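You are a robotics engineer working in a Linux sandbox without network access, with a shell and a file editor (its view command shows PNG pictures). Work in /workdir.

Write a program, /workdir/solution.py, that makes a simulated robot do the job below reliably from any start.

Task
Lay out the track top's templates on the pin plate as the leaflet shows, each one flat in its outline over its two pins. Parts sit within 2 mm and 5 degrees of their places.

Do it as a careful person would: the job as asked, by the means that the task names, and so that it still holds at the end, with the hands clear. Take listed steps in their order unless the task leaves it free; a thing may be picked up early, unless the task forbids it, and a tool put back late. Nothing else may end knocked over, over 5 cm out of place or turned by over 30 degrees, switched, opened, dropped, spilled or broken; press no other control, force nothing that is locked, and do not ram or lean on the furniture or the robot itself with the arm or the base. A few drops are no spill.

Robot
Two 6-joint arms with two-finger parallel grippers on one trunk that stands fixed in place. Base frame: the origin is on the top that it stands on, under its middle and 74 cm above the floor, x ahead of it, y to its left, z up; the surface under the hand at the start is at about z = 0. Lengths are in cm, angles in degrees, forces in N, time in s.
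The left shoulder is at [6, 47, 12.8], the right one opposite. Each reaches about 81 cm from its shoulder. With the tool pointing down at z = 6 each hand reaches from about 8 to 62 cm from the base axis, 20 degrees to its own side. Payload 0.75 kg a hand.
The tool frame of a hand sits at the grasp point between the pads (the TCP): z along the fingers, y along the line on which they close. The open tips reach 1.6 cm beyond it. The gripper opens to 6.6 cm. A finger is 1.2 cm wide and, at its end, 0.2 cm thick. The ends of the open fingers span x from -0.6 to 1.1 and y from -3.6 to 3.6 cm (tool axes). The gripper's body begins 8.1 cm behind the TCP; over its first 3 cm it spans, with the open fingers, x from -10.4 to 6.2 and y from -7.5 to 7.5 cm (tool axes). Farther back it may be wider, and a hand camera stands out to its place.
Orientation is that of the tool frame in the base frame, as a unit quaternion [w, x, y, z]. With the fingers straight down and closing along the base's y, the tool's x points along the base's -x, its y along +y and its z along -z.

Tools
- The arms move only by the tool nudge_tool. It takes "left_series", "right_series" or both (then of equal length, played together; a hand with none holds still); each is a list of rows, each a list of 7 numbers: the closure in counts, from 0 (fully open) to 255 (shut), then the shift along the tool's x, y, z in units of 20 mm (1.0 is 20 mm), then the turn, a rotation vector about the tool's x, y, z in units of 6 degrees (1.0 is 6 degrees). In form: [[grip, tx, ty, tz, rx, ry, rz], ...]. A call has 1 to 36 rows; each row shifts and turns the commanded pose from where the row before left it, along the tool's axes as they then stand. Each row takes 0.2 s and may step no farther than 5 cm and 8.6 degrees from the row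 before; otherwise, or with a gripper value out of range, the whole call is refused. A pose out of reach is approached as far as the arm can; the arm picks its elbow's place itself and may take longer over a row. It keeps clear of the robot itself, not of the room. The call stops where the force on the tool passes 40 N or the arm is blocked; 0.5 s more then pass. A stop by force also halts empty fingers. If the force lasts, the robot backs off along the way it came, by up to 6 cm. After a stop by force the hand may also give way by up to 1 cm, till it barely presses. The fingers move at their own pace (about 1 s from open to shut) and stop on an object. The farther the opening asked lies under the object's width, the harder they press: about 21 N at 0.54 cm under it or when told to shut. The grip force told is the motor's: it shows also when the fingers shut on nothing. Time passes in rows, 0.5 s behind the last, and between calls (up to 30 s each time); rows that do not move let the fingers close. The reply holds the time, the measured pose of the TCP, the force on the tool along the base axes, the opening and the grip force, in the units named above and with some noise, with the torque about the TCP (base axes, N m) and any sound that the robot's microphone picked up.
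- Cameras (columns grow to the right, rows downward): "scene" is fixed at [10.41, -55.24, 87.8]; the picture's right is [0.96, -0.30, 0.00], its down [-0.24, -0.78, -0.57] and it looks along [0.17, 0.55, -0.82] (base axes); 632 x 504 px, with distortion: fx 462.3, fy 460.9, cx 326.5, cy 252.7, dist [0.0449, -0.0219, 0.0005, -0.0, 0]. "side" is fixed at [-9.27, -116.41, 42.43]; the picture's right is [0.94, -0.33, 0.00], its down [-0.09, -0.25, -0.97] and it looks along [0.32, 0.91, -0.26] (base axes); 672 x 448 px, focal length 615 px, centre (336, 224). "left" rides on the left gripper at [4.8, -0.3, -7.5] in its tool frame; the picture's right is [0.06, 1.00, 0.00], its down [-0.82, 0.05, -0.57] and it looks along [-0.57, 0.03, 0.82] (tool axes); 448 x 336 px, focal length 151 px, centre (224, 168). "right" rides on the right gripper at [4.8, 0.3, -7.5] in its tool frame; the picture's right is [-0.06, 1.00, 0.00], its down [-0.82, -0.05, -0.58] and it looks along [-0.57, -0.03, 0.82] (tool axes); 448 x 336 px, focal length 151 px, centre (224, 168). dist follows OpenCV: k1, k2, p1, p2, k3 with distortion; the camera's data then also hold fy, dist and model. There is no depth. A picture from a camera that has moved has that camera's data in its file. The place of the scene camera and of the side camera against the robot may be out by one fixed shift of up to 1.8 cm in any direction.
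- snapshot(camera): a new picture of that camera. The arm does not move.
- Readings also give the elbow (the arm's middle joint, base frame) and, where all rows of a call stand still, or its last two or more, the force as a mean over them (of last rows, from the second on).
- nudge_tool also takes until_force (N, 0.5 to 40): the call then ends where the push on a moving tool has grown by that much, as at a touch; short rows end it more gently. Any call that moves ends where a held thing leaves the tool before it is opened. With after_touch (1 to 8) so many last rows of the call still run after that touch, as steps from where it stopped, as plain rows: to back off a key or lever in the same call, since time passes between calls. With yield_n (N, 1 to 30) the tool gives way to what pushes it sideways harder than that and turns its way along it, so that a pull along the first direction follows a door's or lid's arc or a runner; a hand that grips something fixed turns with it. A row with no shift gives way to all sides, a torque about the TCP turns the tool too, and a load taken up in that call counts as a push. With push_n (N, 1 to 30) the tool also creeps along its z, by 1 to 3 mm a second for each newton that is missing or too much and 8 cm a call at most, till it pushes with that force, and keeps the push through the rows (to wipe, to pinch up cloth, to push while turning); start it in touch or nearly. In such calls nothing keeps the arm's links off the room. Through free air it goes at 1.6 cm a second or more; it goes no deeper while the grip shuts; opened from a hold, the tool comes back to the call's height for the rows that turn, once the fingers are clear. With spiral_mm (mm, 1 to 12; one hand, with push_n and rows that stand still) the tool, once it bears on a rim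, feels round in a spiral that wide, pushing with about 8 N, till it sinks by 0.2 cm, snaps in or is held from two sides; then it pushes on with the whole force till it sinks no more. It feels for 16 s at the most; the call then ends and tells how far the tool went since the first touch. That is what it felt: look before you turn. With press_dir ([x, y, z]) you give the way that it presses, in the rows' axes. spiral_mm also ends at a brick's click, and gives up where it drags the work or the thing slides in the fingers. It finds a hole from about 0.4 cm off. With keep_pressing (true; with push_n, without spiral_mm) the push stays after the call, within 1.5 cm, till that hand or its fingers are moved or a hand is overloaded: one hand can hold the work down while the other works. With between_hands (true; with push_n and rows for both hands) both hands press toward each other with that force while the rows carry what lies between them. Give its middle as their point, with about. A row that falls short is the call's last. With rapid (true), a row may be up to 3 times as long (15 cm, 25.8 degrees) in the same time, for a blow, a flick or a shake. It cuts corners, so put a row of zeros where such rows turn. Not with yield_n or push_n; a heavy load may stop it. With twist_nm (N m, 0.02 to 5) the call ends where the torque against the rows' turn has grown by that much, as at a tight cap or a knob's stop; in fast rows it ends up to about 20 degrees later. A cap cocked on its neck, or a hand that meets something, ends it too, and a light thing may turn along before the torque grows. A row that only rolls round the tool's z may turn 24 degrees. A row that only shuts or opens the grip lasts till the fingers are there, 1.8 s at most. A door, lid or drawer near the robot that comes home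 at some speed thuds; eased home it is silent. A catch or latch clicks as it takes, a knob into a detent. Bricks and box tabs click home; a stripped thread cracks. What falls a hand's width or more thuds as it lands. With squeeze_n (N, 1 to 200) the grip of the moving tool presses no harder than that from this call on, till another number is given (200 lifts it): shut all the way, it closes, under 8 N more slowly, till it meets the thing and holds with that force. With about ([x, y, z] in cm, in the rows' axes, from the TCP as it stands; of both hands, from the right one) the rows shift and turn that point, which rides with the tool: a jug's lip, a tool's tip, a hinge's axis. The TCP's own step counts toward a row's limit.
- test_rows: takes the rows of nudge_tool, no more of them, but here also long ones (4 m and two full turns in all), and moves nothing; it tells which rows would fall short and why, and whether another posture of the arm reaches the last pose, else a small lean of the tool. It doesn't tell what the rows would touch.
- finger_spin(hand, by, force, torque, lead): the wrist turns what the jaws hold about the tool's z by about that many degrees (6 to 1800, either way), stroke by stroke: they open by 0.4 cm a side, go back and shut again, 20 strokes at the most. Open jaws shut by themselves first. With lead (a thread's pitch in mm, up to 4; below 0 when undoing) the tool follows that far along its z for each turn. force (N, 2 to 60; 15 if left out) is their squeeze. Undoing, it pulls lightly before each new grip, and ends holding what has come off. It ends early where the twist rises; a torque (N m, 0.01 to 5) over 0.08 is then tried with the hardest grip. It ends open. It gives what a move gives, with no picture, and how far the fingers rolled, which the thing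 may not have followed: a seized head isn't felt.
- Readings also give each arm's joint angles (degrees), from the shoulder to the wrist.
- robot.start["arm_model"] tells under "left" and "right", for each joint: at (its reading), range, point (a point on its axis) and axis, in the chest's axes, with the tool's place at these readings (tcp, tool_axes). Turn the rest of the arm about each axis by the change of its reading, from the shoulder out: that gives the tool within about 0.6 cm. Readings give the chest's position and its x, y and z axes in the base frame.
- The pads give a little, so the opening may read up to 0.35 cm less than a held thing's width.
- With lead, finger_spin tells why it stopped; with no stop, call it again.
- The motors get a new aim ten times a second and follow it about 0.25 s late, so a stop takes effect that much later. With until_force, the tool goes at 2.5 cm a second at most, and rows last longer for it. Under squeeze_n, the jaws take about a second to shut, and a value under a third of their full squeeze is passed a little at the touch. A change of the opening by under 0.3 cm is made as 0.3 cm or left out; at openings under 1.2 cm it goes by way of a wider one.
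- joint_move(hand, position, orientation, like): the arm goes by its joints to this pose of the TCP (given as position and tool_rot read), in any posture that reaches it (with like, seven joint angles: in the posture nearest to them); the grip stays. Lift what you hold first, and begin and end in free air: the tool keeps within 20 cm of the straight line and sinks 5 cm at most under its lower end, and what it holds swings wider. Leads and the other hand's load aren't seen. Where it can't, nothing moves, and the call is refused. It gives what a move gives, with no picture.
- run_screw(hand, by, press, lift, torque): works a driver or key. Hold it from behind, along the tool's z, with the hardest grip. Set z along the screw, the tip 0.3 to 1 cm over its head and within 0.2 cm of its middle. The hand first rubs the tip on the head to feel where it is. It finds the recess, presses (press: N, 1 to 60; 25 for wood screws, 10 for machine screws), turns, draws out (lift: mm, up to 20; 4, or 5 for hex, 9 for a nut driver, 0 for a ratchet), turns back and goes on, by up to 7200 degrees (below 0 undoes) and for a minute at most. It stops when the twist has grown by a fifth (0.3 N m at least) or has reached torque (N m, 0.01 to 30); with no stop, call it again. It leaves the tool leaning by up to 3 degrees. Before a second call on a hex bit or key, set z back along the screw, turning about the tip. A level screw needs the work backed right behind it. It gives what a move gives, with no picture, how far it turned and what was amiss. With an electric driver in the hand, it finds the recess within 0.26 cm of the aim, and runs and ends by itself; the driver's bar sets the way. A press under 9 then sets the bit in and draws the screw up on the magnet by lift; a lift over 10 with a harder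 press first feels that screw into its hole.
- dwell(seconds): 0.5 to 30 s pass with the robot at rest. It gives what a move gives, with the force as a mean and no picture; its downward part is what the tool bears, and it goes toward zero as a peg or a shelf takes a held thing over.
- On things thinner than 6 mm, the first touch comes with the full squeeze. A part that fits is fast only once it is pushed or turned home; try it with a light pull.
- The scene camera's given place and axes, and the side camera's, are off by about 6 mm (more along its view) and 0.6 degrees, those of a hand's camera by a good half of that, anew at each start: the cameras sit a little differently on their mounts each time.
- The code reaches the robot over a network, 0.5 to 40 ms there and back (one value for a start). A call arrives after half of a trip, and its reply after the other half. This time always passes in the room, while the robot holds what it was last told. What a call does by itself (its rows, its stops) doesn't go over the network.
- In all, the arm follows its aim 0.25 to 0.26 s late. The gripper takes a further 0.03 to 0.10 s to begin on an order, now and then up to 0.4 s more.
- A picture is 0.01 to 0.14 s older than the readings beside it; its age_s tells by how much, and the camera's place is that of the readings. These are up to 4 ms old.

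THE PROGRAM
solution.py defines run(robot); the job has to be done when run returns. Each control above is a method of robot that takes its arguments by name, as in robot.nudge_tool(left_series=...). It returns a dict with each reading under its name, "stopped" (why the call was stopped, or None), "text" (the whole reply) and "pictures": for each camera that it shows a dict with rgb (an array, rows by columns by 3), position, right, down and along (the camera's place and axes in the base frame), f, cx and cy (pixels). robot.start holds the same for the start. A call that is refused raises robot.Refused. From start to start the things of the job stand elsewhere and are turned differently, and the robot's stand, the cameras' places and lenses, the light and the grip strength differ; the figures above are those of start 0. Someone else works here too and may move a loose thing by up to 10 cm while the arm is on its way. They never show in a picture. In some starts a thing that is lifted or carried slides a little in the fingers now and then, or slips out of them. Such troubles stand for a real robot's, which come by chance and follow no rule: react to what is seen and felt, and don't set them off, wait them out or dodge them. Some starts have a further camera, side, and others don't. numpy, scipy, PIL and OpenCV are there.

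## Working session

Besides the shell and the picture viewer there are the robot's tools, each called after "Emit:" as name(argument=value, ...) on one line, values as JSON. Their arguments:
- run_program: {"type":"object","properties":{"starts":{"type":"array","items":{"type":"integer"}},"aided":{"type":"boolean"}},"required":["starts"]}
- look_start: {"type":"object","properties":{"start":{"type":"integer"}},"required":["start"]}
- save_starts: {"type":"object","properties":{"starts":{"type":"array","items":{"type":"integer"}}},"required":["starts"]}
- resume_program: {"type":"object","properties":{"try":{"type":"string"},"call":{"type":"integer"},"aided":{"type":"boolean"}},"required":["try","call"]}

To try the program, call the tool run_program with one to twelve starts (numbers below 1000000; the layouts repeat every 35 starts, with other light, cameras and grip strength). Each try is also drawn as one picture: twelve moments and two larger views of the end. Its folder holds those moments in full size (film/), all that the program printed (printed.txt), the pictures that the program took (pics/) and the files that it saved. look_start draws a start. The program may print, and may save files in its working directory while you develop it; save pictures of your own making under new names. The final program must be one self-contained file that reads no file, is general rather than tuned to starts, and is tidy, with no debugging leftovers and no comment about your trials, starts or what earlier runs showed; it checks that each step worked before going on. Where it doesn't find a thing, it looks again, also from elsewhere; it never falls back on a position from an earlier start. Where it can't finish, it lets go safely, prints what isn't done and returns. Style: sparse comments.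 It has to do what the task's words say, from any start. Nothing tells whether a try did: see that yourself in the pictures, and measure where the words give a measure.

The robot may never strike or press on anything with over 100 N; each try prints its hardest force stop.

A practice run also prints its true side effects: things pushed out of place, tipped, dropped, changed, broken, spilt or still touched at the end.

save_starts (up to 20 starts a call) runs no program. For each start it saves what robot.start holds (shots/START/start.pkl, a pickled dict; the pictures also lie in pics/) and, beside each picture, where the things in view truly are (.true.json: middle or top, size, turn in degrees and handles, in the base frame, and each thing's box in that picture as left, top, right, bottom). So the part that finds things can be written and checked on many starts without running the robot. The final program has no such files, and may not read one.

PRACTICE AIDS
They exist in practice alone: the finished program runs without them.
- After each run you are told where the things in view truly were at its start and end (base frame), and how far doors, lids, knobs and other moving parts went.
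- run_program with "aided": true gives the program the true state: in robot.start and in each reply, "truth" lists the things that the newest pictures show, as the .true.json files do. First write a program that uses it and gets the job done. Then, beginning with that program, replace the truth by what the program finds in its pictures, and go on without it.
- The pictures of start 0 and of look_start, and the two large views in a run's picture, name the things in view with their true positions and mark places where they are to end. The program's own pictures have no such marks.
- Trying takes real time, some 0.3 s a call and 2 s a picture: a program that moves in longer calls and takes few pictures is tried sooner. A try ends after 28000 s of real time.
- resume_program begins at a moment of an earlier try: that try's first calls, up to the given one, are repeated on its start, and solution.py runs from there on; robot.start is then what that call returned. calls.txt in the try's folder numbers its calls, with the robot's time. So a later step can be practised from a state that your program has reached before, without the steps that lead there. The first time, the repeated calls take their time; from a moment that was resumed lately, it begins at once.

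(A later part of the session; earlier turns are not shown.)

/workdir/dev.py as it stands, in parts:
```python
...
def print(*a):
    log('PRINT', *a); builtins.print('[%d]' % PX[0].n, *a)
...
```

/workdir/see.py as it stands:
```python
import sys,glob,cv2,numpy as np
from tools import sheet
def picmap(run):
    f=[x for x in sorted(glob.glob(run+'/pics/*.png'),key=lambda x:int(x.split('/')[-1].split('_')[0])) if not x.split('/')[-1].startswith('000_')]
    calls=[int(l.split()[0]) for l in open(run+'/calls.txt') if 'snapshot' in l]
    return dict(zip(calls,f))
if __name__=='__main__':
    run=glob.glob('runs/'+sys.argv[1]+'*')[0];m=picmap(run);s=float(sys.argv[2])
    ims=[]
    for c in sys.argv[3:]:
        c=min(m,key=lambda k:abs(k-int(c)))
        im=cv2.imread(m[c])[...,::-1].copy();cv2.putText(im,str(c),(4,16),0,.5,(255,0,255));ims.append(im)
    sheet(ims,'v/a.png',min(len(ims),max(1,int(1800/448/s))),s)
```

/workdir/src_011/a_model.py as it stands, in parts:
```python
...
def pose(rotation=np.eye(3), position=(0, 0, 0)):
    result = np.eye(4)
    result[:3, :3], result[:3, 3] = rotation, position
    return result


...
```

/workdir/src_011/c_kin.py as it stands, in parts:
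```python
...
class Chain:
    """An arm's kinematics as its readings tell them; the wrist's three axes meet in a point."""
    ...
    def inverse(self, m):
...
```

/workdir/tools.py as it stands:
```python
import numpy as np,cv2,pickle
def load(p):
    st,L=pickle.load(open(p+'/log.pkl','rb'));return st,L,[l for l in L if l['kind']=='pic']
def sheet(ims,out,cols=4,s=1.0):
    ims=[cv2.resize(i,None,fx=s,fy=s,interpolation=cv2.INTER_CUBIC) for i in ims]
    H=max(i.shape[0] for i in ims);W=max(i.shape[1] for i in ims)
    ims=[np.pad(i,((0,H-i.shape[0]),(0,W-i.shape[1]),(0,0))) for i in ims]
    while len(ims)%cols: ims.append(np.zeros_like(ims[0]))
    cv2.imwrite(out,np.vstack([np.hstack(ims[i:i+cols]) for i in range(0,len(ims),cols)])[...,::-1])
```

Emit:
run_program(starts=[67,8,10,12,14,15,16,17,19,20,21,22], aided=true)

```text
start 67: the program ran to its end; ended at 461 s after 421 calls; force stops 0; side effects: none; picture: runs/012_start67/film.png
truly, at the start (base frame, cm): back template middle [21.8, 29.0, 1.9], turned -14.0 degrees; left front template middle [27.2, -15.7, 1.9], turned -95.0 degrees; right front template middle [25.6, 41.2, 1.9], turned -85.0 degrees; sleeve template middle [39.0, 27.0, 1.9], turned -125.0 degrees; sleeve template middle [23.0, -26.7, 1.9], turned -144.0 degrees; left hood template middle [46.2, -12.9, 1.9], turned -131.0 degrees; right hood template middle [41.1, 39.8, 1.9], turned 35.0 degrees; pocket template middle [50.8, 35.8, 1.9], turned -128.0 degrees; pocket template middle [43.6, -26.1, 1.9], turned -127.0 degrees; collar template middle [53.1, -25.9, 1.7], turned -37.0 degrees; hem band template middle [43.6, -2.1, 1.9], turned 178.0 degrees; pin plate middle [31.0, 5.5, 1.9], turned -90.0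 degrees; lay plan board middle [36.2, 5.5, 0.5], turned -90.0 degrees; lay plan leaflet middle [63.7, 5.5, 13.3], turned -90.0 degrees
truly, at the end (base frame, cm): back template middle [34.9, 11.6, 3.1], turned -90.0 degrees; left front template middle [34.8, 17.7, 3.1], turned -90.0 degrees; right front template middle [34.9, 5.5, 3.1], turned -90.0 degrees; sleeve template middle [34.8, 0.2, 3.1], turned -90.0 degrees; sleeve template middle [34.8, -5.1, 3.1], turned 90.0 degrees; left hood template middle [26.5, 17.2, 3.1], turned -90.0 degrees; right hood template middle [26.5, 12.3, 3.1], turned -90.0 degrees; pocket template middle [27.6, 7.5, 3.1], turned -90.0 degrees; pocket template middle [27.6, 3.4, 3.1], turned -90.0 degrees; collar template middle [27.9, -3.7, 3.1], turned 180.0 degrees; hem band template middle [24.0, 3.8, 3.1], turned -180.0 degrees; ribbon reel middle [36.7, -66.0, 1.0], turned -75.0 degrees; pin plate middle [31.0, 5.5, 1.9], turned -90.0 degrees; lay plan board middle [36.2, 5.5, 0.5], turned -90.0 degrees
[421] All templates lie in their outlines.

start 8: the program ran to its end; ended at 557 s after 555 calls; force stops 0; side effects: none; picture: runs/012_start8/film.png
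truly, at the start (base frame, cm): back template middle [20.9, 25.5, 1.9], turned -80.0 degrees; left front template middle [30.2, -27.0, 1.9], turned -18.0 degrees; right front template middle [23.8, 40.9, 1.7], turned -10.0 degrees; sleeve template middle [48.1, 20.9, 1.9], turned 149.0 degrees; sleeve template middle [18.8, -35.7, 1.7], turned -52.0 degrees; left hood template middle [38.5, -19.8, 1.9], turned -92.0 degrees; right hood template middle [32.1, 28.2, 1.9], turned -84.0 degrees; pocket template middle [49.5, 36.6, 1.9], turned 119.0 degrees; pocket template middle [49.5, -22.3, 1.9], turned 92.0 degrees; collar template middle [45.0, -34.2, 1.9], turned -26.0 degrees; hem band template middle [47.3, -8.4, 1.9], turned -169.0 degrees; pin plate middle [31.0, 0.5, 1.9], turned -90.0 degrees; lay plan board middle [36.2, 0.5, 0.5], turned -90.0 degrees; lay plan leaflet middle [63.7, 0.5, 13.3], turned -90.0 degrees
truly, at the end (base frame, cm): back template middle [34.8, 6.6, 3.1], turned -90.0 degrees; left front template middle [34.8, 12.7, 3.1], turned -90.0 degrees; right front template middle [34.8, 0.5, 3.1], turned -90.0 degrees; sleeve template middle [34.8, -4.8, 3.1], turned -90.0 degrees; sleeve template middle [34.8, -10.1, 3.1], turned 90.0 degrees; left hood template middle [26.5, 12.2, 3.1], turned -90.0 degrees; right hood template middle [26.5, 7.3, 3.1], turned -90.0 degrees; pocket template middle [27.6, 2.6, 3.1], turned -90.0 degrees; pocket template middle [27.6, -1.4, 3.1], turned -90.0 degrees; collar template middle [28.0, -8.6, 3.1], turned 180.0 degrees; hem band template middle [24.0, -1.2, 3.1], turned 180.0 degrees; ribbon reel middle [36.7, -71.0, 1.0], turned -75.0 degrees
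[360] the fingers missed the hem band
[481] the collar does not go onto its pins
[555] All templates lie in their outlines.

start 10: the program ran to its end; ended at 493 s after 493 calls; force stops 0; side effects: none; picture: runs/012_start10/film.png
truly, at the start (base frame, cm): back template middle [21.3, 23.8, 1.9], turned -102.0 degrees; left front template middle [30.4, -18.8, 1.9], turned -101.0 degrees; right front template middle [18.7, 36.1, 1.6], turned 33.0 degrees; sleeve template middle [41.0, 22.7, 1.9], turned -98.0 degrees; sleeve template middle [21.7, -35.5, 1.9], turned -96.0 degrees; left hood template middle [49.1, -11.7, 1.9], turned 127.0 degrees; right hood template middle [37.8, 31.5, 1.9], turned 136.0 degrees; pocket template middle [47.1, 38.0, 1.9], turned 11.0 degrees; pocket template middle [42.8, -37.7, 1.9], turned 31.0 degrees; collar template middle [51.0, -33.6, 1.9], turned -68.0 degrees; hem band template middle [48.2, 12.4, 1.9], turned -33.0 degrees; pin plate middle [31.0, 0.5, 1.9], turned -90.0 degrees; lay plan board middle [36.2, 0.5, 0.5], turned -90.0 degrees; lay plan leaflet middle [63.7, 0.5, 13.3], turned -90.0 degrees
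truly, at the end (base frame, cm): back template middle [34.9, 6.7, 3.1], turned -90.0 degrees; left front template middle [34.8, 12.7, 3.1], turned -90.0 degrees; right front template middle [34.8, 0.5, 3.1], turned -90.0 degrees; sleeve template middle [34.8, -4.7, 3.1], turned -90.0 degrees; sleeve template middle [34.8, -10.1, 3.1], turned 90.0 degrees; left hood template middle [26.5, 12.2, 3.1], turned -90.0 degrees; right hood template middle [26.5, 7.4, 3.1], turned -90.0 degrees; pocket template middle [27.6, 2.5, 3.1], turned -90.0 degrees; pocket template middle [27.6, -1.4, 3.1], turned -90.0 degrees; collar template middle [27.9, -8.7, 3.1], turned -180.0 degrees; hem band template middle [24.0, -1.2, 3.1], turned 180.0 degrees; ribbon reel middle [36.7, -71.0, 1.0], turned -75.0 degrees
[493] All templates lie in their outlines.

start 12: the program ran to its end; ended at 502 s after 495 calls; force stops 0; side effects: none; picture: runs/012_start12/film.png
truly, at the start (base frame, cm): back template middle [16.6, 24.3, 1.5], turned 64.0 degrees; left front template middle [17.7, -20.8, 1.6], turned -86.0 degrees; right front template middle [27.1, 37.6, 1.9], turned -87.0 degrees; sleeve template middle [44.5, 22.2, 1.9], turned -70.0 degrees; sleeve template middle [29.7, -21.0, 1.9], turned -19.0 degrees; left hood template middle [40.2, -19.8, 1.9], turned -31.0 degrees; right hood template middle [42.3, 37.7, 1.9], turned 63.0 degrees; pocket template middle [51.8, 33.1, 1.9], turned 35.0 degrees; pocket template middle [49.9, -30.8, 1.9], turned 63.0 degrees; collar template middle [42.5, -39.8, 1.4], turned -91.0 degrees; hem band template middle [51.1, -9.3, 1.9], turned -177.0 degrees; pin plate middle [31.0, 0.5, 1.9], turned -90.0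 degrees; lay plan board middle [36.2, 0.5, 0.5], turned -90.0 degrees; lay plan leaflet middle [64.2, 2.3, 13.3], turned -89.0 degrees
truly, at the end (base frame, cm): back template middle [34.8, 6.6, 3.1], turned -90.0 degrees; left front template middle [34.9, 12.7, 3.1], turned -90.0 degrees; right front template middle [34.8, 0.5, 3.1], turned -90.0 degrees; sleeve template middle [34.9, -4.8, 3.1], turned -90.0 degrees; sleeve template middle [34.8, -10.1, 3.1], turned 90.0 degrees; left hood template middle [26.4, 12.1, 3.1], turned -90.0 degrees; right hood template middle [26.5, 7.3, 3.1], turned -90.0 degrees; pocket template middle [27.6, 2.5, 3.1], turned -90.0 degrees; pocket template middle [27.6, -1.5, 3.1], turned -90.0 degrees; collar template middle [28.0, -8.8, 3.1], turned -180.0 degrees; hem band template middle [24.0, -1.2, 3.1], turned -180.0 degrees; ribbon reel middle [36.7, -71.0, 1.0], turned -75.0 degrees
[495] All templates lie in their outlines.

start 14: the program ran to its end; ended at 434 s after 398 calls; force stops 0; side effects: none; picture: runs/012_start14/film.png
truly, at the start (base frame, cm): back template middle [24.6, 26.2, 1.9], turned 69.0 degrees; left front template middle [20.0, -20.1, 1.9], turned 106.0 degrees; right front template middle [27.3, 39.2, 1.9], turned 16.0 degrees; sleeve template middle [41.0, 22.7, 1.9], turned -98.0 degrees; sleeve template middle [22.2, -35.4, 1.9], turned -133.0 degrees; left hood template middle [39.0, -21.8, 1.9], turned -80.0 degrees; right hood template middle [39.7, 33.1, 1.9], turned -102.0 degrees; pocket template middle [49.0, 36.6, 1.9], turned 6.0 degrees; pocket template middle [33.7, -35.2, 1.9], turned 83.0 degrees; collar template middle [49.4, -22.1, 1.9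], turned -28.0 degrees; hem band template middle [46.0, -4.4, 1.9], turned -1.0 degrees; pin plate middle [31.0, 0.5, 1.9], turned -90.0 degrees; lay plan board middle [36.2, 0.5, 0.5], turned -90.0 degrees; lay plan leaflet middle [64.4, 2.6, 13.3], turned -90.0 degrees
truly, at the end (base frame, cm): back template middle [34.8, 6.6, 3.1], turned -90.0 degrees; left front template middle [34.8, 12.7, 3.1], turned -90.0 degrees; right front template middle [34.8, 0.5, 3.1], turned -90.0 degrees; sleeve template middle [34.8, -4.8, 3.1], turned -90.0 degrees; sleeve template middle [34.8, -10.1, 3.1], turned 90.0 degrees; left hood template middle [26.5, 12.2, 3.1], turned -90.0 degrees; right hood template middle [26.5, 7.3, 3.1], turned -90.0 degrees; pocket template middle [27.7, 2.5, 3.1], turned -90.0 degrees; pocket template middle [27.7, -1.5, 3.1], turned -91.0 degrees; collar template middle [27.9, -8.7, 3.1], turned 180.0 degrees; hem band template middle [24.0, -1.2, 3.1], turned 0.0 degrees; ribbon reel middle [36.7, -71.0, 1.0], turned -75.0 degrees
[398] All templates lie in their outlines.

start 15: the program ran to its end; ended at 474 s after 437 calls; force stops 0; side effects: none; picture: runs/012_start15/film.png
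truly, at the start (base frame, cm): back template middle [23.9, 24.1, 1.9], turned -135.0 degrees; left front template middle [24.4, -39.7, 1.7], turned 71.0 degrees; right front template middle [19.7, 36.9, 1.8], turned -31.0 degrees; sleeve template middle [36.5, 22.1, 1.9], turned -13.0 degrees; sleeve template middle [23.3, -29.8, 1.9], turned -122.0 degrees; left hood template middle [47.3, -14.8, 1.9], turned 81.0 degrees; right hood template middle [34.8, 40.6, 1.7], turned 31.0 degrees; pocket template middle [49.1, 40.4, 1.6], turned -173.0 degrees; pocket template middle [33.8, -39.3, 1.7], turned 88.0 degrees; collar template middle [43.9, -24.8, 1.9], turned 28.0 degrees; hem band template middle [43.9, -1.2, 1.9], turned -3.0 degrees; pin plate middle [31.0, 0.5, 1.9], turned -90.0 degrees; lay plan board middle [36.2, 0.5, 0.5], turned -90.0 degrees; lay plan leaflet middle [64.5, 12.6, 13.3], turned -91.0 degrees
truly, at the end (base frame, cm): back template middle [34.8, 6.6, 3.1], turned -90.0 degrees; left front template middle [34.9, 12.7, 3.1], turned -90.0 degrees; right front template middle [34.8, 0.5, 3.1], turned -90.0 degrees; sleeve template middle [34.8, -4.8, 3.1], turned -90.0 degrees; sleeve template middle [34.8, -10.1, 3.1], turned 90.0 degrees; left hood template middle [26.5, 12.2, 3.1], turned -90.0 degrees; right hood template middle [26.5, 7.3, 3.1], turned -90.0 degrees; pocket template middle [27.6, 2.5, 3.1], turned -90.0 degrees; pocket template middle [27.6, -1.5, 3.1], turned -90.0 degrees; collar template middle [27.9, -8.7, 3.1], turned -180.0 degrees; hem band template middle [24.0, -1.2, 3.1], turned 0.0 degrees; ribbon reel middle [36.7, -71.0, 1.0], turned -75.0 degrees
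[437] All templates lie in their outlines.

start 16: the program ran to its end; ended at 509 s after 483 calls; force stops 0; side effects: none; picture: runs/012_start16/film.png
truly, at the start (base frame, cm): back template middle [27.0, 25.8, 1.9], turned 102.0 degrees; left front template middle [27.2, -20.7, 1.9], turned -95.0 degrees; right front template middle [23.3, 38.5, 1.9], turned 63.0 degrees; sleeve template middle [41.0, 22.7, 1.9], turned -98.0 degrees; sleeve template middle [20.8, -33.4, 1.9], turned 16.0 degrees; left hood template middle [46.1, -12.2, 1.9], turned 60.0 degrees; right hood template middle [40.6, 36.4, 1.9], turned -162.0 degrees; pocket template middle [53.3, 25.5, 1.6], turned 175.0 degrees; pocket template middle [45.8, -37.2, 1.9], turned 115.0 degrees; collar template middle [45.7, -24.7, 1.9], turned -161.0 degrees; hem band template middle [49.0, 5.3, 1.9], turned 8.0 degrees; pin plate middle [31.0, 0.5, 1.9], turned -90.0 degrees; lay plan board middle [36.2, 0.5, 0.5], turned -90.0 degrees; lay plan leaflet middle [63.7, 0.5, 13.3], turned -90.0 degrees
truly, at the end (base frame, cm): back template middle [34.8, 6.6, 3.1], turned -90.0 degrees; left front template middle [34.8, 12.6, 3.1], turned -90.0 degrees; right front template middle [34.8, 0.4, 3.1], turned -90.0 degrees; sleeve template middle [34.8, -4.8, 3.1], turned -90.0 degrees; sleeve template middle [34.8, -10.1, 3.1], turned 90.0 degrees; left hood template middle [26.5, 12.1, 3.1], turned -90.0 degrees; right hood template middle [26.5, 7.3, 3.1], turned -90.0 degrees; pocket template middle [27.6, 2.5, 3.1], turned -90.0 degrees; pocket template middle [27.7, -1.6, 3.1], turned -90.0 degrees; collar template middle [28.0, -8.8, 3.1], turned -180.0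 degrees; hem band template middle [24.1, -1.2, 3.1], turned 0.0 degrees; ribbon reel middle [36.7, -71.0, 1.0], turned -75.0 degrees
[434] the fingers missed the collar
[483] All templates lie in their outlines.

start 17: the program ran to its end; ended at 455 s after 405 calls; force stops 23, the hardest at 51 N; side effects: none; picture: runs/012_start17/film.png
truly, at the start (base frame, cm): back template middle [24.3, 24.7, 1.9], turned -66.0 degrees; left front template middle [27.2, -20.7, 1.9], turned -95.0 degrees; right front template middle [23.1, 36.4, 1.9], turned -60.0 degrees; sleeve template middle [43.6, 22.7, 1.9], turned -62.0 degrees; sleeve template middle [25.0, -34.3, 1.9], turned 145.0 degrees; left hood template middle [46.5, -12.6, 1.9], turned 121.0 degrees; right hood template middle [39.9, 38.9, 1.9], turned 4.0 degrees; pocket template middle [32.7, 40.7, 1.6], turned -148.0 degrees; pocket template middle [39.9, -39.3, 1.7], turned -101.0 degrees; collar template middle [44.7, -27.9, 1.9], turned -72.0 degrees; hem band template middle [47.7, 8.0, 1.9], turned -14.0 degrees; pin plate middle [31.0, 0.5, 1.9], turned -90.0 degrees; lay plan board middle [36.2, 0.5, 0.5], turned -90.0 degrees; lay plan leaflet middle [64.2, 1.9, 13.3], turned -88.0 degrees
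truly, at the end (base frame, cm): back template middle [34.9, 6.6, 3.1], turned -90.0 degrees; left front template middle [25.4, -21.8, 1.9], turned -94.0 degrees; right front template middle [23.2, 36.5, 1.9], turned -60.0 degrees; sleeve template middle [43.7, 22.8, 1.9], turned -62.0 degrees; sleeve template middle [25.1, -34.2, 1.9], turned 145.0 degrees; left hood template middle [46.5, -12.5, 1.9], turned 121.0 degrees; right hood template middle [40.0, 39.0, 1.9], turned 4.0 degrees; pocket template middle [32.7, 40.8, 1.6], turned -148.0 degrees; pocket template middle [40.0, -39.3, 1.6], turned -102.0 degrees; collar template middle [44.8, -27.8, 1.9], turned -72.0 degrees; hem band template middle [47.8, 8.1, 1.9], turned -14.0 degrees; ribbon reel middle [36.7, -71.0, 1.0], turned -75.0 degrees
nded pose is now the measured one
[243] the right arm was stopped: stopped in row 1 (right hand): the force on the tool passed its limit at 42 N (the readings are from after the stop); the commanded pose is now the measured one
[256] the right arm was stopped: stopped in row 1 (right hand): the force on the tool passed its limit at 50 N (the readings are from after the stop); the commanded pose is now the measured one
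[272] the right arm was stopped: stopped in row 1 (right hand): the force on the tool passed its limit at 44 N (the readings are from after the stop); the commanded pose is now the measured one
[286] the right arm was stopped: stopped in row 1 (right hand): the force on the tool passed its limit at 40 N (the readings are from after the stop); the commanded pose is now the measured one
[300] the right arm was stopped: stopped in row 1 (right hand): the force on the tool passed its limit at 46 N (the readings are from after the stop); the commanded pose is now the measured one
[313] the right arm was stopped: stopped in row 1 (right hand): the force on the tool passed its limit at 51 N (the readings are from after the stop); the commanded pose is now the measured one
[327] the right arm was stopped: stopped in row 1 (right hand): the force on the tool passed its limit at 48 N (the readings are from after the stop); the commanded pose is now the measured one
[341] the right arm was stopped: stopped in row 1 (right hand): the force on the tool passed its limit at 50 N (the readings are from after the stop); the commanded pose is now the measured one
[354] the right arm was stopped: stopped in row 1 (right hand): the force on the tool passed its limit at 41 N (the readings are from after the stop); the commanded pose is now the measured one
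[366] the right arm was stopped: stopped in row 1 (right hand): the force on the tool passed its limit at 42 N (the readings are from after the stop); the commanded pose is now the measured one
[382] the right arm was stopped: stopped in row 1 (right hand): the force on the tool passed its limit at 51 N (the readings are from after the stop); the commanded pose is now the measured one
[398] the right arm was stopped: stopped in row 1 (right hand): the force on the tool passed its limit at 45 N (the readings are from after the stop); the commanded pose is now the measured one
[405] Not laid: left front, right front, inner sleeve, outer sleeve, right hood, left hood, first pocket, second pocket, hem band, collar

start 19: the program ran to its end; ended at 422 s after 402 calls; force stops 0; side effects: none; picture: runs/012_start19/film.png
truly, at the start (base frame, cm): back template middle [27.4, 24.0, 1.9], turned -84.0 degrees; left front template middle [27.2, -20.7, 1.9], turned -95.0 degrees; right front template middle [24.4, 35.7, 1.9], turned -44.0 degrees; sleeve template middle [41.0, 22.7, 1.9], turned -98.0 degrees; sleeve template middle [26.1, -37.4, 1.9], turned 54.0 degrees; left hood template middle [41.0, -19.3, 1.9], turned 170.0 degrees; right hood template middle [39.1, 40.3, 1.7], turned 148.0 degrees; pocket template middle [51.1, 28.3, 1.9], turned 50.0 degrees; pocket template middle [45.0, -37.7, 1.9], turned -42.0 degrees; collar template middle [50.5, -31.5, 1.9], turned 90.0 degrees; hem band template middle [48.7, -11.6, 1.9], turned 30.0 degrees; pin plate middle [31.0, 0.5, 1.9], turned -90.0 degrees; lay plan board middle [36.2, 0.5, 0.5], turned -90.0 degrees; lay plan leaflet middle [64.9, 2.6, 13.3], turned -91.0 degrees
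truly, at the end (base frame, cm): back template middle [34.8, 6.6, 3.1], turned -90.0 degrees; left front template middle [34.8, 12.7, 3.1], turned -90.0 degrees; right front template middle [34.8, 0.5, 3.1], turned -90.0 degrees; sleeve template middle [34.8, -4.8, 3.1], turned -90.0 degrees; sleeve template middle [34.8, -10.1, 3.1], turned 90.0 degrees; left hood template middle [26.5, 12.2, 3.1], turned -90.0 degrees; right hood template middle [26.5, 7.3, 3.1], turned -90.0 degrees; pocket template middle [27.6, 2.5, 3.1], turned -90.0 degrees; pocket template middle [27.6, -1.5, 3.1], turned -89.0 degrees; collar template middle [27.9, -8.7, 3.1], turned 180.0 degrees; hem band template middle [24.0, -1.2, 3.1], turned -180.0 degrees; ribbon reel middle [36.7, -71.0, 1.0], turned -75.0 degrees
[402] All templates lie in their outlines.

start 20: the program ran to its end; ended at 474 s after 463 calls; force stops 0; side effects: none; picture: runs/012_start20/film.png
truly, at the start (base frame, cm): back template middle [30.7, 24.4, 1.9], turned -8.0 degrees; left front template middle [18.0, -34.4, 1.4], turned 7.0 degrees; right front template middle [22.5, 37.9, 1.9], turned -102.0 degrees; sleeve template middle [41.0, 22.7, 1.9], turned -98.0 degrees; sleeve template middle [27.5, -36.6, 1.9], turned -25.0 degrees; left hood template middle [48.8, -12.3, 1.9], turned -59.0 degrees; right hood template middle [41.0, 35.3, 1.9], turned 78.0 degrees; pocket template middle [50.0, 37.4, 1.9], turned 34.0 degrees; pocket template middle [50.1, -25.8, 1.9], turned 84.0 degrees; collar template middle [47.1, -33.7, 1.9], turned 19.0 degrees; hem band template middle [50.6, 3.4, 1.9], turned -177.0 degrees; pin plate middle [31.0, 0.5, 1.9], turned -90.0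 degrees; lay plan board middle [36.2, 0.5, 0.5], turned -90.0 degrees; lay plan leaflet middle [64.9, 0.7, 13.3], turned -90.0 degrees
truly, at the end (base frame, cm): back template middle [34.8, 6.6, 3.1], turned -90.0 degrees; left front template middle [34.9, 12.7, 3.1], turned -90.0 degrees; right front template middle [34.8, 0.5, 3.1], turned -90.0 degrees; sleeve template middle [34.8, -4.8, 3.1], turned -90.0 degrees; sleeve template middle [34.8, -10.1, 3.1], turned 90.0 degrees; left hood template middle [26.5, 12.1, 3.1], turned -90.0 degrees; right hood template middle [26.4, 7.3, 3.1], turned -90.0 degrees; pocket template middle [27.6, 2.5, 3.1], turned -90.0 degrees; pocket template middle [27.6, -1.6, 3.1], turned -90.0 degrees; collar template middle [27.9, -8.8, 3.1], turned 180.0 degrees; hem band template middle [24.0, -1.2, 3.1], turned 180.0 degrees; ribbon reel middle [36.7, -71.0, 1.0], turned -75.0 degrees
[463] All templates lie in their outlines.

start 21: the program ran to its end; ended at 443 s after 412 calls; force stops 0; side effects: none; picture: runs/012_start21/film.png
truly, at the start (base frame, cm): back template middle [17.7, 24.6, 1.6], turned 42.0 degrees; left front template middle [29.1, -20.3, 1.9], turned 90.0 degrees; right front template middle [22.4, 37.1, 1.9], turned -100.0 degrees; sleeve template middle [36.4, 21.6, 1.9], turned 103.0 degrees; sleeve template middle [19.3, -30.6, 1.7], turned -11.0 degrees; left hood template middle [39.0, -21.8, 1.9], turned -80.0 degrees; right hood template middle [42.1, 40.8, 1.7], turned 134.0 degrees; pocket template middle [49.0, 35.5, 1.9], turned 177.0 degrees; pocket template middle [36.3, -34.2, 1.9], turned -141.0 degrees; collar template middle [48.4, -34.1,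 1.9], turned 63.0 degrees; hem band template middle [45.8, -6.3, 1.9], turned -154.0 degrees; pin plate middle [31.0, 0.5, 1.9], turned -90.0 degrees; lay plan board middle [36.2, 0.5, 0.5], turned -90.0 degrees; lay plan leaflet middle [64.2, -3.2, 13.3], turned -89.0 degrees
truly, at the end (base frame, cm): back template middle [34.8, 6.6, 3.1], turned -90.0 degrees; left front template middle [34.9, 12.6, 3.1], turned -90.0 degrees; right front template middle [34.8, 0.5, 3.1], turned -90.0 degrees; sleeve template middle [34.8, -4.8, 3.1], turned -90.0 degrees; sleeve template middle [34.7, -10.1, 3.1], turned 90.0 degrees; left hood template middle [26.5, 12.2, 3.1], turned -90.0 degrees; right hood template middle [26.4, 7.3, 3.1], turned -90.0 degrees; pocket template middle [27.6, 2.5, 3.1], turned -90.0 degrees; pocket template middle [27.6, -1.5, 3.1], turned -90.0 degrees; collar template middle [28.0, -8.7, 3.1], turned 180.0 degrees; hem band template middle [24.0, -1.2, 3.1], turned 180.0 degrees; ribbon reel middle [36.7, -71.0, 1.0], turned -75.0 degrees
[412] All templates lie in their outlines.

start 22: the program ran to its end; ended at 534 s after 500 calls; force stops 0; side effects: none; picture: runs/012_start22/film.png
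truly, at the start (base frame, cm): back template middle [21.7, 37.9, 1.9], turned 152.0 degrees; left front template middle [27.2, -20.7, 1.9], turned -95.0 degrees; right front template middle [17.8, 24.4, 1.4], turned 7.0 degrees; sleeve template middle [47.8, 21.3, 1.9], turned -1.0 degrees; sleeve template middle [19.9, -34.1, 1.9], turned -122.0 degrees; left hood template middle [40.4, -20.0, 1.9], turned 15.0 degrees; right hood template middle [53.1, 30.4, 1.7], turned -179.0 degrees; pocket template middle [50.6, 37.2, 1.9], turned -85.0 degrees; pocket template middle [39.3, -36.2, 1.9], turned -14.0 degrees; collar template middle [48.4, -33.2, 1.9], turned 14.0 degrees; hem band template middle [47.8, 9.7, 1.9], turned -1.0 degrees; pin plate middle [31.0, 0.5, 1.9], turned -90.0 degrees; lay plan board middle [36.2, 0.5, 0.5], turned -90.0 degrees; lay plan leaflet middle [63.7, 0.5, 13.3], turned -90.0 degrees
truly, at the end (base frame, cm): back template middle [34.8, 6.6, 3.1], turned -90.0 degrees; left front template middle [34.8, 12.7, 3.1], turned -90.0 degrees; right front template middle [34.8, 0.5, 3.1], turned -90.0 degrees; sleeve template middle [34.8, -4.8, 3.1], turned -90.0 degrees; sleeve template middle [34.8, -10.1, 3.1], turned 90.0 degrees; left hood template middle [26.4, 12.2, 3.1], turned -91.0 degrees; right hood template middle [26.5, 7.2, 3.1], turned -90.0 degrees; pocket template middle [27.6, 2.5, 3.1], turned -90.0 degrees; pocket template middle [27.6, -1.5, 3.1], turned -90.0 degrees; collar template middle [27.9, -8.8, 3.1], turned -180.0 degrees; hem band template middle [24.0, -1.2, 3.1], turned 0.0 degrees; ribbon reel middle [36.7, -71.0, 1.0], turned -75.0 degrees
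[500] All templates lie in their outlines.
```

```bash
cd /workdir && python3 rep.py 012 | grep -v "arm was stopped" | cut -c1-150; grep -n "" runs/012_start17/log.txt | sed -n '1,60p' | cut -c1-170
```

```text
== 012_start10 loose 11 [' [-1.  1.]'] relays 2 aims 87
    RETRY [211 223s]   aim 2.2 at [ 0.01 -0.11  2.16] [-0.3 -0.3  0.1] miss 0.12 slid 0.01 0.0 fit 60 0.97 0.8
    RETRY [371 387s]   aim 2.2 at [0.   0.06 2.16] [-0.1  0.   0.2] miss 0.06 slid 0.01 0.0 fit 27 0.96 0.78
    RETRY [444 451s]   aim 2.2 at [0.13 0.03 2.37] [-0.1 -0.2 -0.1] miss 0.14 slid 0.02 0.1 fit 45 0.87 0.75
    RETRY [462 459s]   aim 2.2 at [-0.19 -0.13  2.18] [-0.3  0.5  0. ] miss 0.23 slid 0.03 0.0 fit 46 0.88 0.7
    [493 493s] PRINT All templates lie in their outlines.
== 012_start12 loose 11 [' [0.5 3. ]'] relays 3 aims 79
    [57 87s]   aim 3.7 miss 0.12 slid 0.32 3.1 fit 80 0.95 0.90 [ 0.06  0.04 -0.31] [ 0.8 -2.9  0.8]
    RETRY [221 237s]   aim 2.2 at [-0.23  0.09  2.01] [ 0.4  0.2 -0.6] miss 0.26 slid 0.03 0.1 fit 54 0.90 0.7
    RETRY [338 355s]   aim 2.2 at [-0.02  0.01  2.09] [-0.  -0.  -0.2] miss 0.02 slid 0.01 0.0 fit 34 0.97 0.7
    RETRY [386 393s]   aim 2.2 at [ 0.15 -0.25  2.93] [-0.6 -0.8  0.1] miss 0.29 slid 0.02 0.0 fit 26 1.00 0.8
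    [495 502s] PRINT All templates lie in their outlines.
== 012_start14 loose 12 [' [0.5 3.5]'] relays 2 aims 49
    [310 349s]   meas slid 0.04 3.3 fit 34 0.92 0.72
    [398 434s] PRINT All templates lie in their outlines.
== 012_start15 loose 11 [' [11.  13.5]'] relays 3 aims 57
    RETRY [221 242s]   aim 2.2 at [-0.1  -0.23  2.87] [-0.5  0.6  0.2] miss 0.25 slid 0.03 0.1 fit 57 0.98 0.8
    [437 474s] PRINT All templates lie in their outlines.
== 012_start16 loose 12 [' [-1.5  1. ]'] relays 3 aims 68
    RETRY [131 161s]   aim 2.2 at [-0.06  0.14  2.24] [-0.   0.1  0.2] miss 0.16 slid 0.02 0.1 fit 67 1.00 0.9
    MOVED [275 282s] plan left hood [15.18 -7.72  0.69] yaw 155.8 tilt 0.1 69 -> 1.90 righ [15.41, -13.1, 0.81]
    MOVED [277 284s] plan left hood [15.23 -4.51  0.83] yaw 154.9 tilt 0.5 92 -> 2.53 righ [15.18, -7.72, 0.69]
    [434 457s] PRINT the fingers missed the collar
    [483 508s] PRINT All templates lie in their outlines.
== 012_start17 loose 11 [' [0.  2.5]'] relays 0 aims 5
    [203 244s] PRINT the left front is not where it was
    HARD [330 380s] plan left front [ -4.85 -21.71   0.46] yaw -4.4 tilt 2.4 125 -> 6.41 right gyaw 0 lean -30 REST [-13.8  -5.    0. ] yaw
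    HARD [344 393s] plan left front [ -4.96 -21.52   0.42] yaw -3.2 tilt 1.9 117 -> 6.93 right gyaw -90 lean -30 REST [-13.8  -5.    0. ] y
    [405 455s] PRINT Not laid: left front, right front, inner sleeve, outer sleeve, right hood, left hood, first pocket, second pocket, hem band, coll
== 012_start19 loose 11 [' [1.  3.5]'] relays 2 aims 52
    [402 422s] PRINT All templates lie in their outlines.
== 012_start20 loose 12 [' [-1.  2.]'] relays 3 aims 71
    [57 86s]   aim 3.7 miss 0.30 slid 0.68 1.0 fit 104 0.97 0.92 [ 0.06  0.04 -0.68] [ 0.7 -0.5  0.4]
    RETRY [79 96s]   aim 2.2 at [-0.12  0.07  2.13] [ 0.4  0.  -0.3] miss 0.14 slid 0.03 0.0 fit 103 0.96 0.92
    [177 196s]   aim 3.7 miss 0.04 slid 0.56 4.6 fit 69 0.90 0.73 [-0.15 -0.04 -0.53] [0.3 4.5 0.2]
    [463 474s] PRINT All templates lie in their outlines.
== 012_start21 loose 11 [' [-5.  -2.5]'] relays 2 aims 55
    MOVED [309 348s] plan pocket [17.23 28.88  0.8 ] yaw -94.2 tilt 1.6 51 -> 0.00 left gy [18.1, 35.15, 0.68]
    MOVED [311 350s] plan pocket [16.87 26.32  0.68] yaw -94.0 tilt 1.2 62 -> 0.00 left gy [17.23, 28.88, 0.8]
    [412 443s] PRINT All templates lie in their outlines.
== 012_start22 loose 13 [' [-1.  1.]'] relays 5 aims 63
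    RETRY [171 196s]   aim 2.2 at [0.03 0.   2.35] [-0.1 -0.1  0.1] miss 0.03 slid 0.03 0.1 fit 62 0.93 0.86
    MOVED [281 319s] plan left hood [-17.45   0.38  -0.07] yaw -82.3 tilt 0.4 81 -> 0.72 l [-14.0, -5.0, 0.0]
    MOVED [283 321s] plan left hood [-19.08   3.15  -0.08] yaw -84.5 tilt 0.2 98 -> 2.41 l [-17.45, 0.38, -0.07]
    [453 500s]   aim 3.7 miss 0.04 slid 0.28 4.0 fit 48 0.91 0.77 [ 0.09 -0.06 -0.26] [ 0.1 -4.   0.5]
    [500 534s] PRINT All templates lie in their outlines.
== 012_start67 loose 11 [' [-1.   0.5]'] relays 2 aims 54
    RETRY [226 259s]   aim 2.2 at [ 0.07 -0.17  2.66] [-0.6 -0.5 -0.4] miss 0.20 slid 0.03 0.0 fit 51 1.00 0.9
    [421 461s] PRINT All templates lie in their outlines.
== 012_start8 loose 12 [' [-1.  1.]'] relays 4 aims 89
    [274 325s]   aim 3.7 miss 0.04 slid 0.38 2.1 fit 42 0.98 0.87 [-0.06  0.   -0.38] [-0.1  2.1 -0. ]
    [299 349s]   meas slid 0.38 1.8 fit 28 0.90 0.67 [-0.28 -0.11  0.23] [ 0.  -1.7 -0.3]
    [328 384s]   aim 3.7 miss 0.05 slid 0.41 0.9 fit 25 1.00 0.80 [-0.04 -0.04 -0.4 ] [-0.  -0.8 -0.3]
    [360 412s] PRINT the fingers missed the hem band
    RETRY [428 468s]   aim 2.2 at [ 0.04 -0.04  2.53] [-0.4 -0.4  0.1] miss 0.06 slid 0.01 0.0 fit 47 0.85 0.7
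    RETRY [446 477s]   aim 2.2 at [ 0.02 -0.1   2.32] [ 0.  -0.1 -0.1] miss 0.10 slid 0.03 0.1 fit 42 0.81 0.6
    RETRY [466 487s]   aim 2.2 at [0.02 0.03 2.13] [0.3 0.1 0. ] miss 0.03 slid 0.01 0.0 fit 42 0.84 0.74
    [481 495s] PRINT the collar does not go onto its pins
    [517 525s]   aim 3.2 miss 0.30 slid 0.44 1.2 fit 51 0.93 0.81 [-0.01  0.03 -0.44] [0.3 1.1 0.5]
    RETRY [519 526s]   aim 2.2 at [-0.03  0.05  2.32] [-0.2  0.  -0.1] miss 0.06 slid 0.02 0.1 fit 53 0.96 0.8
    [555 556s] PRINT All templates lie in their outlines.
1:[5 6s] learn right 423 0.93 [-1.46 -0.8   1.07]
2:[7 8s] learn right 448 1.00 [-0.09  0.12 -0.06]
3:[9 11s] learn right 378 0.98 [0.32 0.22 0.02]
4:[11 15s] learn right 474 0.99 [ 0.03  0.08 -0.02]
5:[13 17s] learn right 317 0.94 [ 0.04  0.09 -0.02]
6:[15 23s] learn right 436 0.96 [0.3  0.53 2.17]
7:[17 27s] learn right 465 1.00 [-0.19 -0.06 -0.85]
8:[19 30s] learn right 385 0.95 [-0.31  0.53  0.02]
9:[21 32s] learn right 323 0.97 [-0.   -0.12 -0.01]
10:[30 49s] learn left 435 0.95 [-1.19 -0.06  0.9 ]
11:[32 50s] learn left 479 1.00 [-0.25  0.12 -0.08]
12:[34 54s] learn left 350 1.00 [ 0.29  0.1  -0.08]
13:[36 58s] learn left 482 0.96 [-0.02  0.06 -0.  ]
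14:[38 60s] learn left 389 0.95 [ 0.   -0.01 -0.04]
15:[40 65s] learn left 434 0.98 [-0.03 -0.   -0.  ]
16:[42 69s] learn left 505 0.99 [ 0.01 -0.   -0.02]
17:[48 79s] loose left hood [ 15.95 -12.8    0.64] yaw -150.5 tilt 0.8 68
18:[48 79s] loose left front [ -3.88 -20.66   1.08] yaw -5.4 tilt 1.1 118
19:[48 79s] loose sleeve [ -6.14 -34.45   0.77] yaw -124.9 tilt 0.6 85
20:[48 79s] loose collar [ 13.59 -27.79   0.8 ] yaw -162.2 tilt 3.7 73
21:[48 79s] loose pocket [  7.94 -39.1    0.74] yaw -17.4 tilt 24.2 29
22:[48 79s] loose hem band [16.76  7.5   0.82] yaw 76.1 tilt 3.7 84
23:[48 79s] loose right front [-7.94 35.94  0.84] yaw 29.2 tilt 0.8 76
24:[48 79s] loose back [-6.71 24.16  0.92] yaw 24.1 tilt 0.2 151
25:[48 79s] loose pocket [ 1.69 39.94  0.66] yaw -56.8 tilt 16.4 50
26:[48 79s] loose right hood [ 9.04 38.46  0.75] yaw 94.2 tilt 2.9 57
27:[48 79s] loose sleeve [12.61 22.21  0.97] yaw 28.5 tilt 0.2 115
28:[48 79s] leaflet [0.  2.5]
29:[48 79s] plan back [-6.71 24.16  0.92] yaw 24.1 tilt 0.2 151 -> 0.00 left gyaw 0 lean 0 back
30:[58 87s] picked width 1.10 [ 0.05 -0.06  0.11]
31:[59 87s]   meas slid 0.07 0.2 fit 102 0.98 0.92
32:[61 90s]   aim 3.7 at [-0.26  0.21  3.31] [ 0.5  0.2 -0.1] miss 0.34 slid 0.09 0.1 fit 104 1.00 0.93
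33:[63 90s]   aim 2.2 at [-0.07 -0.04  2.13] [ 0.2  0.  -0.1] miss 0.08 slid 0.04 0.1 fit 104 1.00 0.94
34:[65 91s]   aim 1.6 at [0.01 0.04 1.5 ] [ 0.2  0.1 -0.1] miss 0.05 slid 0.04 0.1 fit 104 1.00 0.94
35:[67 92s]   aim 1.2 at [0.1  0.02 1.04] [-0.3  0.3  0.2] miss 0.10 slid 0.04 0.2 fit 104 1.00 0.94
36:[69 93s]   aim 1.2 at [-0.05  0.01  1.  ] [ 0.1  0.1 -0.2] miss 0.06 slid 0.02 0.1 fit 104 1.00 0.95
37:[71 94s] seated [ 0.08 -0.06  0.1 ] F [-0.1, 0.1, 2.8]
38:[75 98s] is_laid back True [ 0.   -0.01  0.01] [ 0.2 -0.4 -0. ] 160 0.98 r 0.95 0.38
39:[75 98s] plan left front [ -3.88 -20.66   1.08] yaw -5.4 tilt 1.1 118 -> 1.69 right gyaw 0 lean 0 REST [-13.8  -5.    0. ] yaw 90.0 tilt 0.0
40:[86 111s] STOPPED stopped in row 1 (right hand): the force on the tool passed its limit at 40 N (the readings are from after the stop); the commanded pose is now the m
41:[86 111s] PRINT the right arm was stopped: stopped in row 1 (right hand): the force on the tool passed its limit at 40 N (the readings are from after the stop); the co
42:[86 111s] RECOVER right 2.54 [ -3.56 -21.12   3.46] yaw 174.9 tilt 1.8
43:[89 114s] plan left front [ -3.72 -21.11   0.47] yaw -5.1 tilt 1.2 129 -> 1.70 right gyaw 180 lean 0 REST [-13.8  -5.    0. ] yaw -90.0 tilt 0.0
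44:[100 127s] STOPPED stopped in row 1 (right hand): the force on the tool passed its limit at 41 N (the readings are from after the stop); the commanded pose is now the 
45:[100 127s] PRINT the right arm was stopped: stopped in row 1 (right hand): the force on the tool passed its limit at 41 N (the readings are from after the stop); the c
46:[100 127s] RECOVER right 2.41 [ -3.53 -21.56   3.44] yaw -5.2 tilt 1.1
47:[103 130s] plan left front [ -3.54 -21.78   0.47] yaw -5.3 tilt 0.8 88 -> 2.30 right gyaw -90 lean 0 REST [-13.8  -5.    0. ] yaw 90.0 tilt 0.0
48:[113 144s] STOPPED stopped in row 1 (right hand): the force on the tool passed its limit at 42 N (the readings are from after the stop); the commanded pose is now the 
49:[113 144s] PRINT the right arm was stopped: stopped in row 1 (right hand): the force on the tool passed its limit at 42 N (the readings are from after the stop); the c
50:[113 144s] RECOVER right 3.54 [ -3.34 -21.12   3.45] yaw 85.3 tilt 3.5
51:[116 147s] plan left front [ -3.3  -21.24   0.52] yaw -5.4 tilt 2.2 124 -> 2.30 right gyaw 90 lean 0 REST [-13.8  -5.    0. ] yaw -90.0 tilt 0.0
52:[127 160s] STOPPED stopped in row 1 (right hand): the force on the tool passed its limit at 43 N (the readings are from after the stop); the commanded pose is now the 
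53:[127 160s] PRINT the right arm was stopped: stopped in row 1 (right hand): the force on the tool passed its limit at 43 N (the readings are from after the stop); the c
54:[127 160s] RECOVER right 3.46 [ -3.79 -21.07   3.47] yaw -94.9 tilt 0.7
55:[130 163s] plan left front [ -3.94 -21.15   0.47] yaw -4.6 tilt 0.7 121 -> 3.69 right gyaw 0 lean 0 REST [-13.8  -5.    0. ] yaw 90.0 tilt 0.0
56:[140 172s] STOPPED stopped in row 1 (right hand): the force on the tool passed its limit at 47 N (the readings are from after the stop); the commanded pose is now the 
57:[140 172s] PRINT the right arm was stopped: stopped in row 1 (right hand): the force on the tool passed its limit at 47 N (the readings are from after the stop); the c
58:[140 172s] RECOVER right 2.59 [ -4.01 -20.77   3.47] yaw 175.2 tilt 2.0
59:[143 175s] plan left front [ -4.1  -20.88   0.55] yaw -4.9 tilt 0.8 129 -> 3.69 right gyaw 180 lean 0 REST [-13.8  -5.    0. ] yaw -90.0 tilt 0.0
60:[155 188s] STOPPED stopped in row 1 (right hand): the force on the tool passed its limit at 41 N (the readings are from after the stop); the commanded pose is now the 
```

View /workdir/runs/012_start17/film.png

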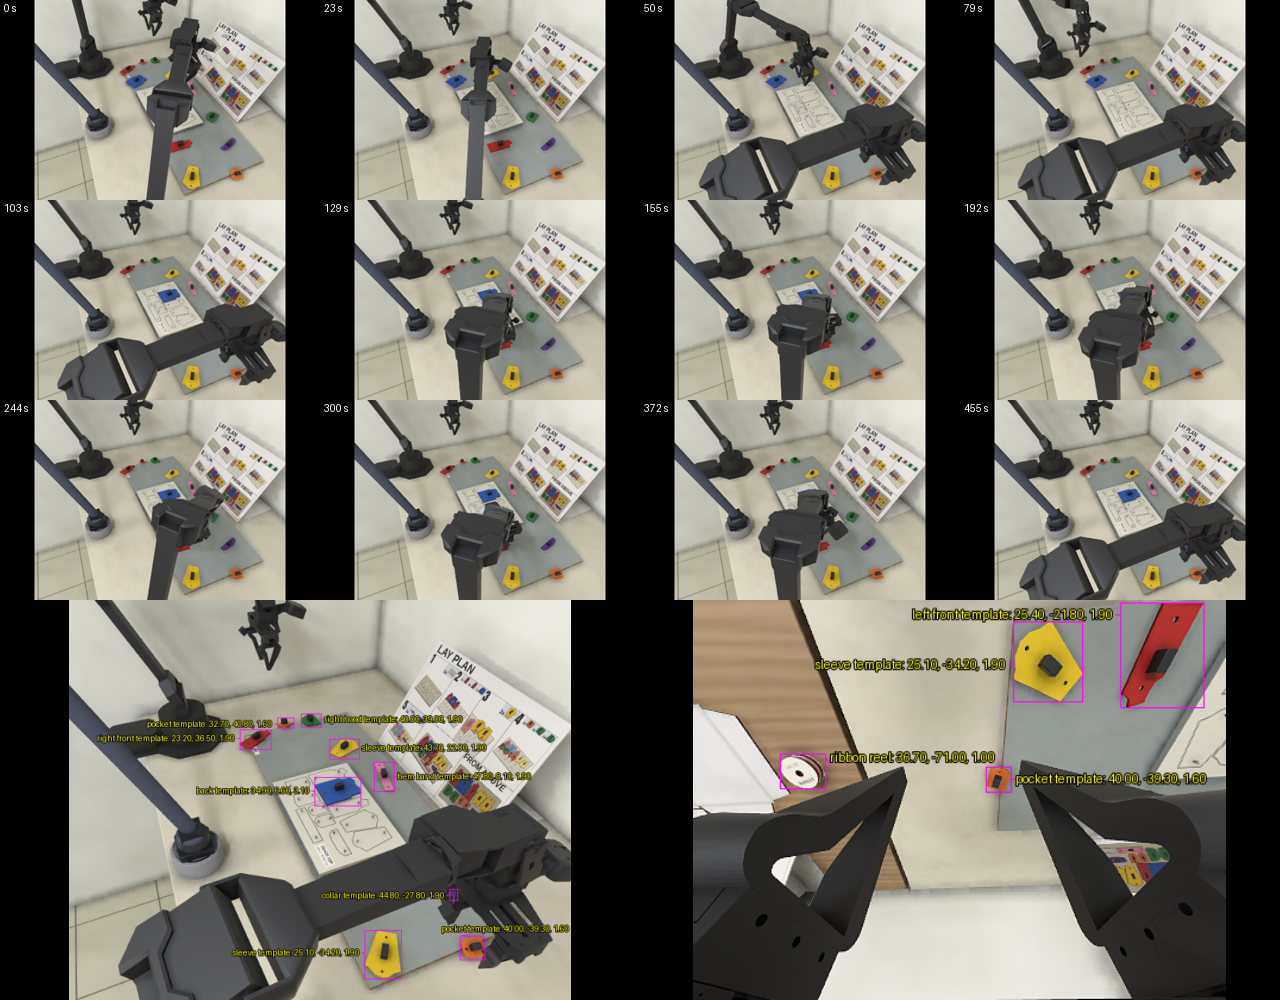

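```bash
cd /workdir && cat > t20.py <<'E'
from lib import *
import sys
R=pickle.load(open(glob.glob('runs/'+sys.argv[1])[0]+'/rec.pkl','rb'))
side=sys.argv[2]
ch=Chain(R[0][2]['arm_model'][side],np.array(R[0][2]['chest position']))
for i in range(int(sys.argv[3]),int(sys.argv[4])):
    n,k,r=R[i]
    w,*xyz=r[side+'_tool_rot'];m=pose(Rotation.from_quat([*xyz,w]).as_matrix(),r[side+'_position'])
    p=r['pictures'].get(side)
    print(i,n,len(k.get(side+'_series',[])) if k else '',r['t'],m[:3,3],'q',np.array(r[side+'_joint angles']),'ik',ch.inverse(m).round(1),'F',r[side+'_force'],(np.array(p['position']),p.get('age_s')) if p else '')
E
python3 t20.py 012_start17 right 10 22; python3 see.py 012_start17 1.3 13 15 17
```

```text
10 nudge_tool 13 14.6 [32.89 -3.87 11.46] q [  60.2   34.4    0.    61.    -5.5   87.3 -121. ] ik [  60.2   34.4   61.    -5.5   87.3 -121. ] F [3.4, 7.7, 0.0] Traceback (most recent call last):
  File "/workdir/t20.py", line 8, in <module>
    w,*xyz=r[side+'_tool_rot'];m=pose(Rotation.from_quat([*xyz,w]).as_matrix(),r[side+'_position'])
           ~^^^^^^^^^^^^^^^^^^
KeyError: 'right_tool_rot'
```

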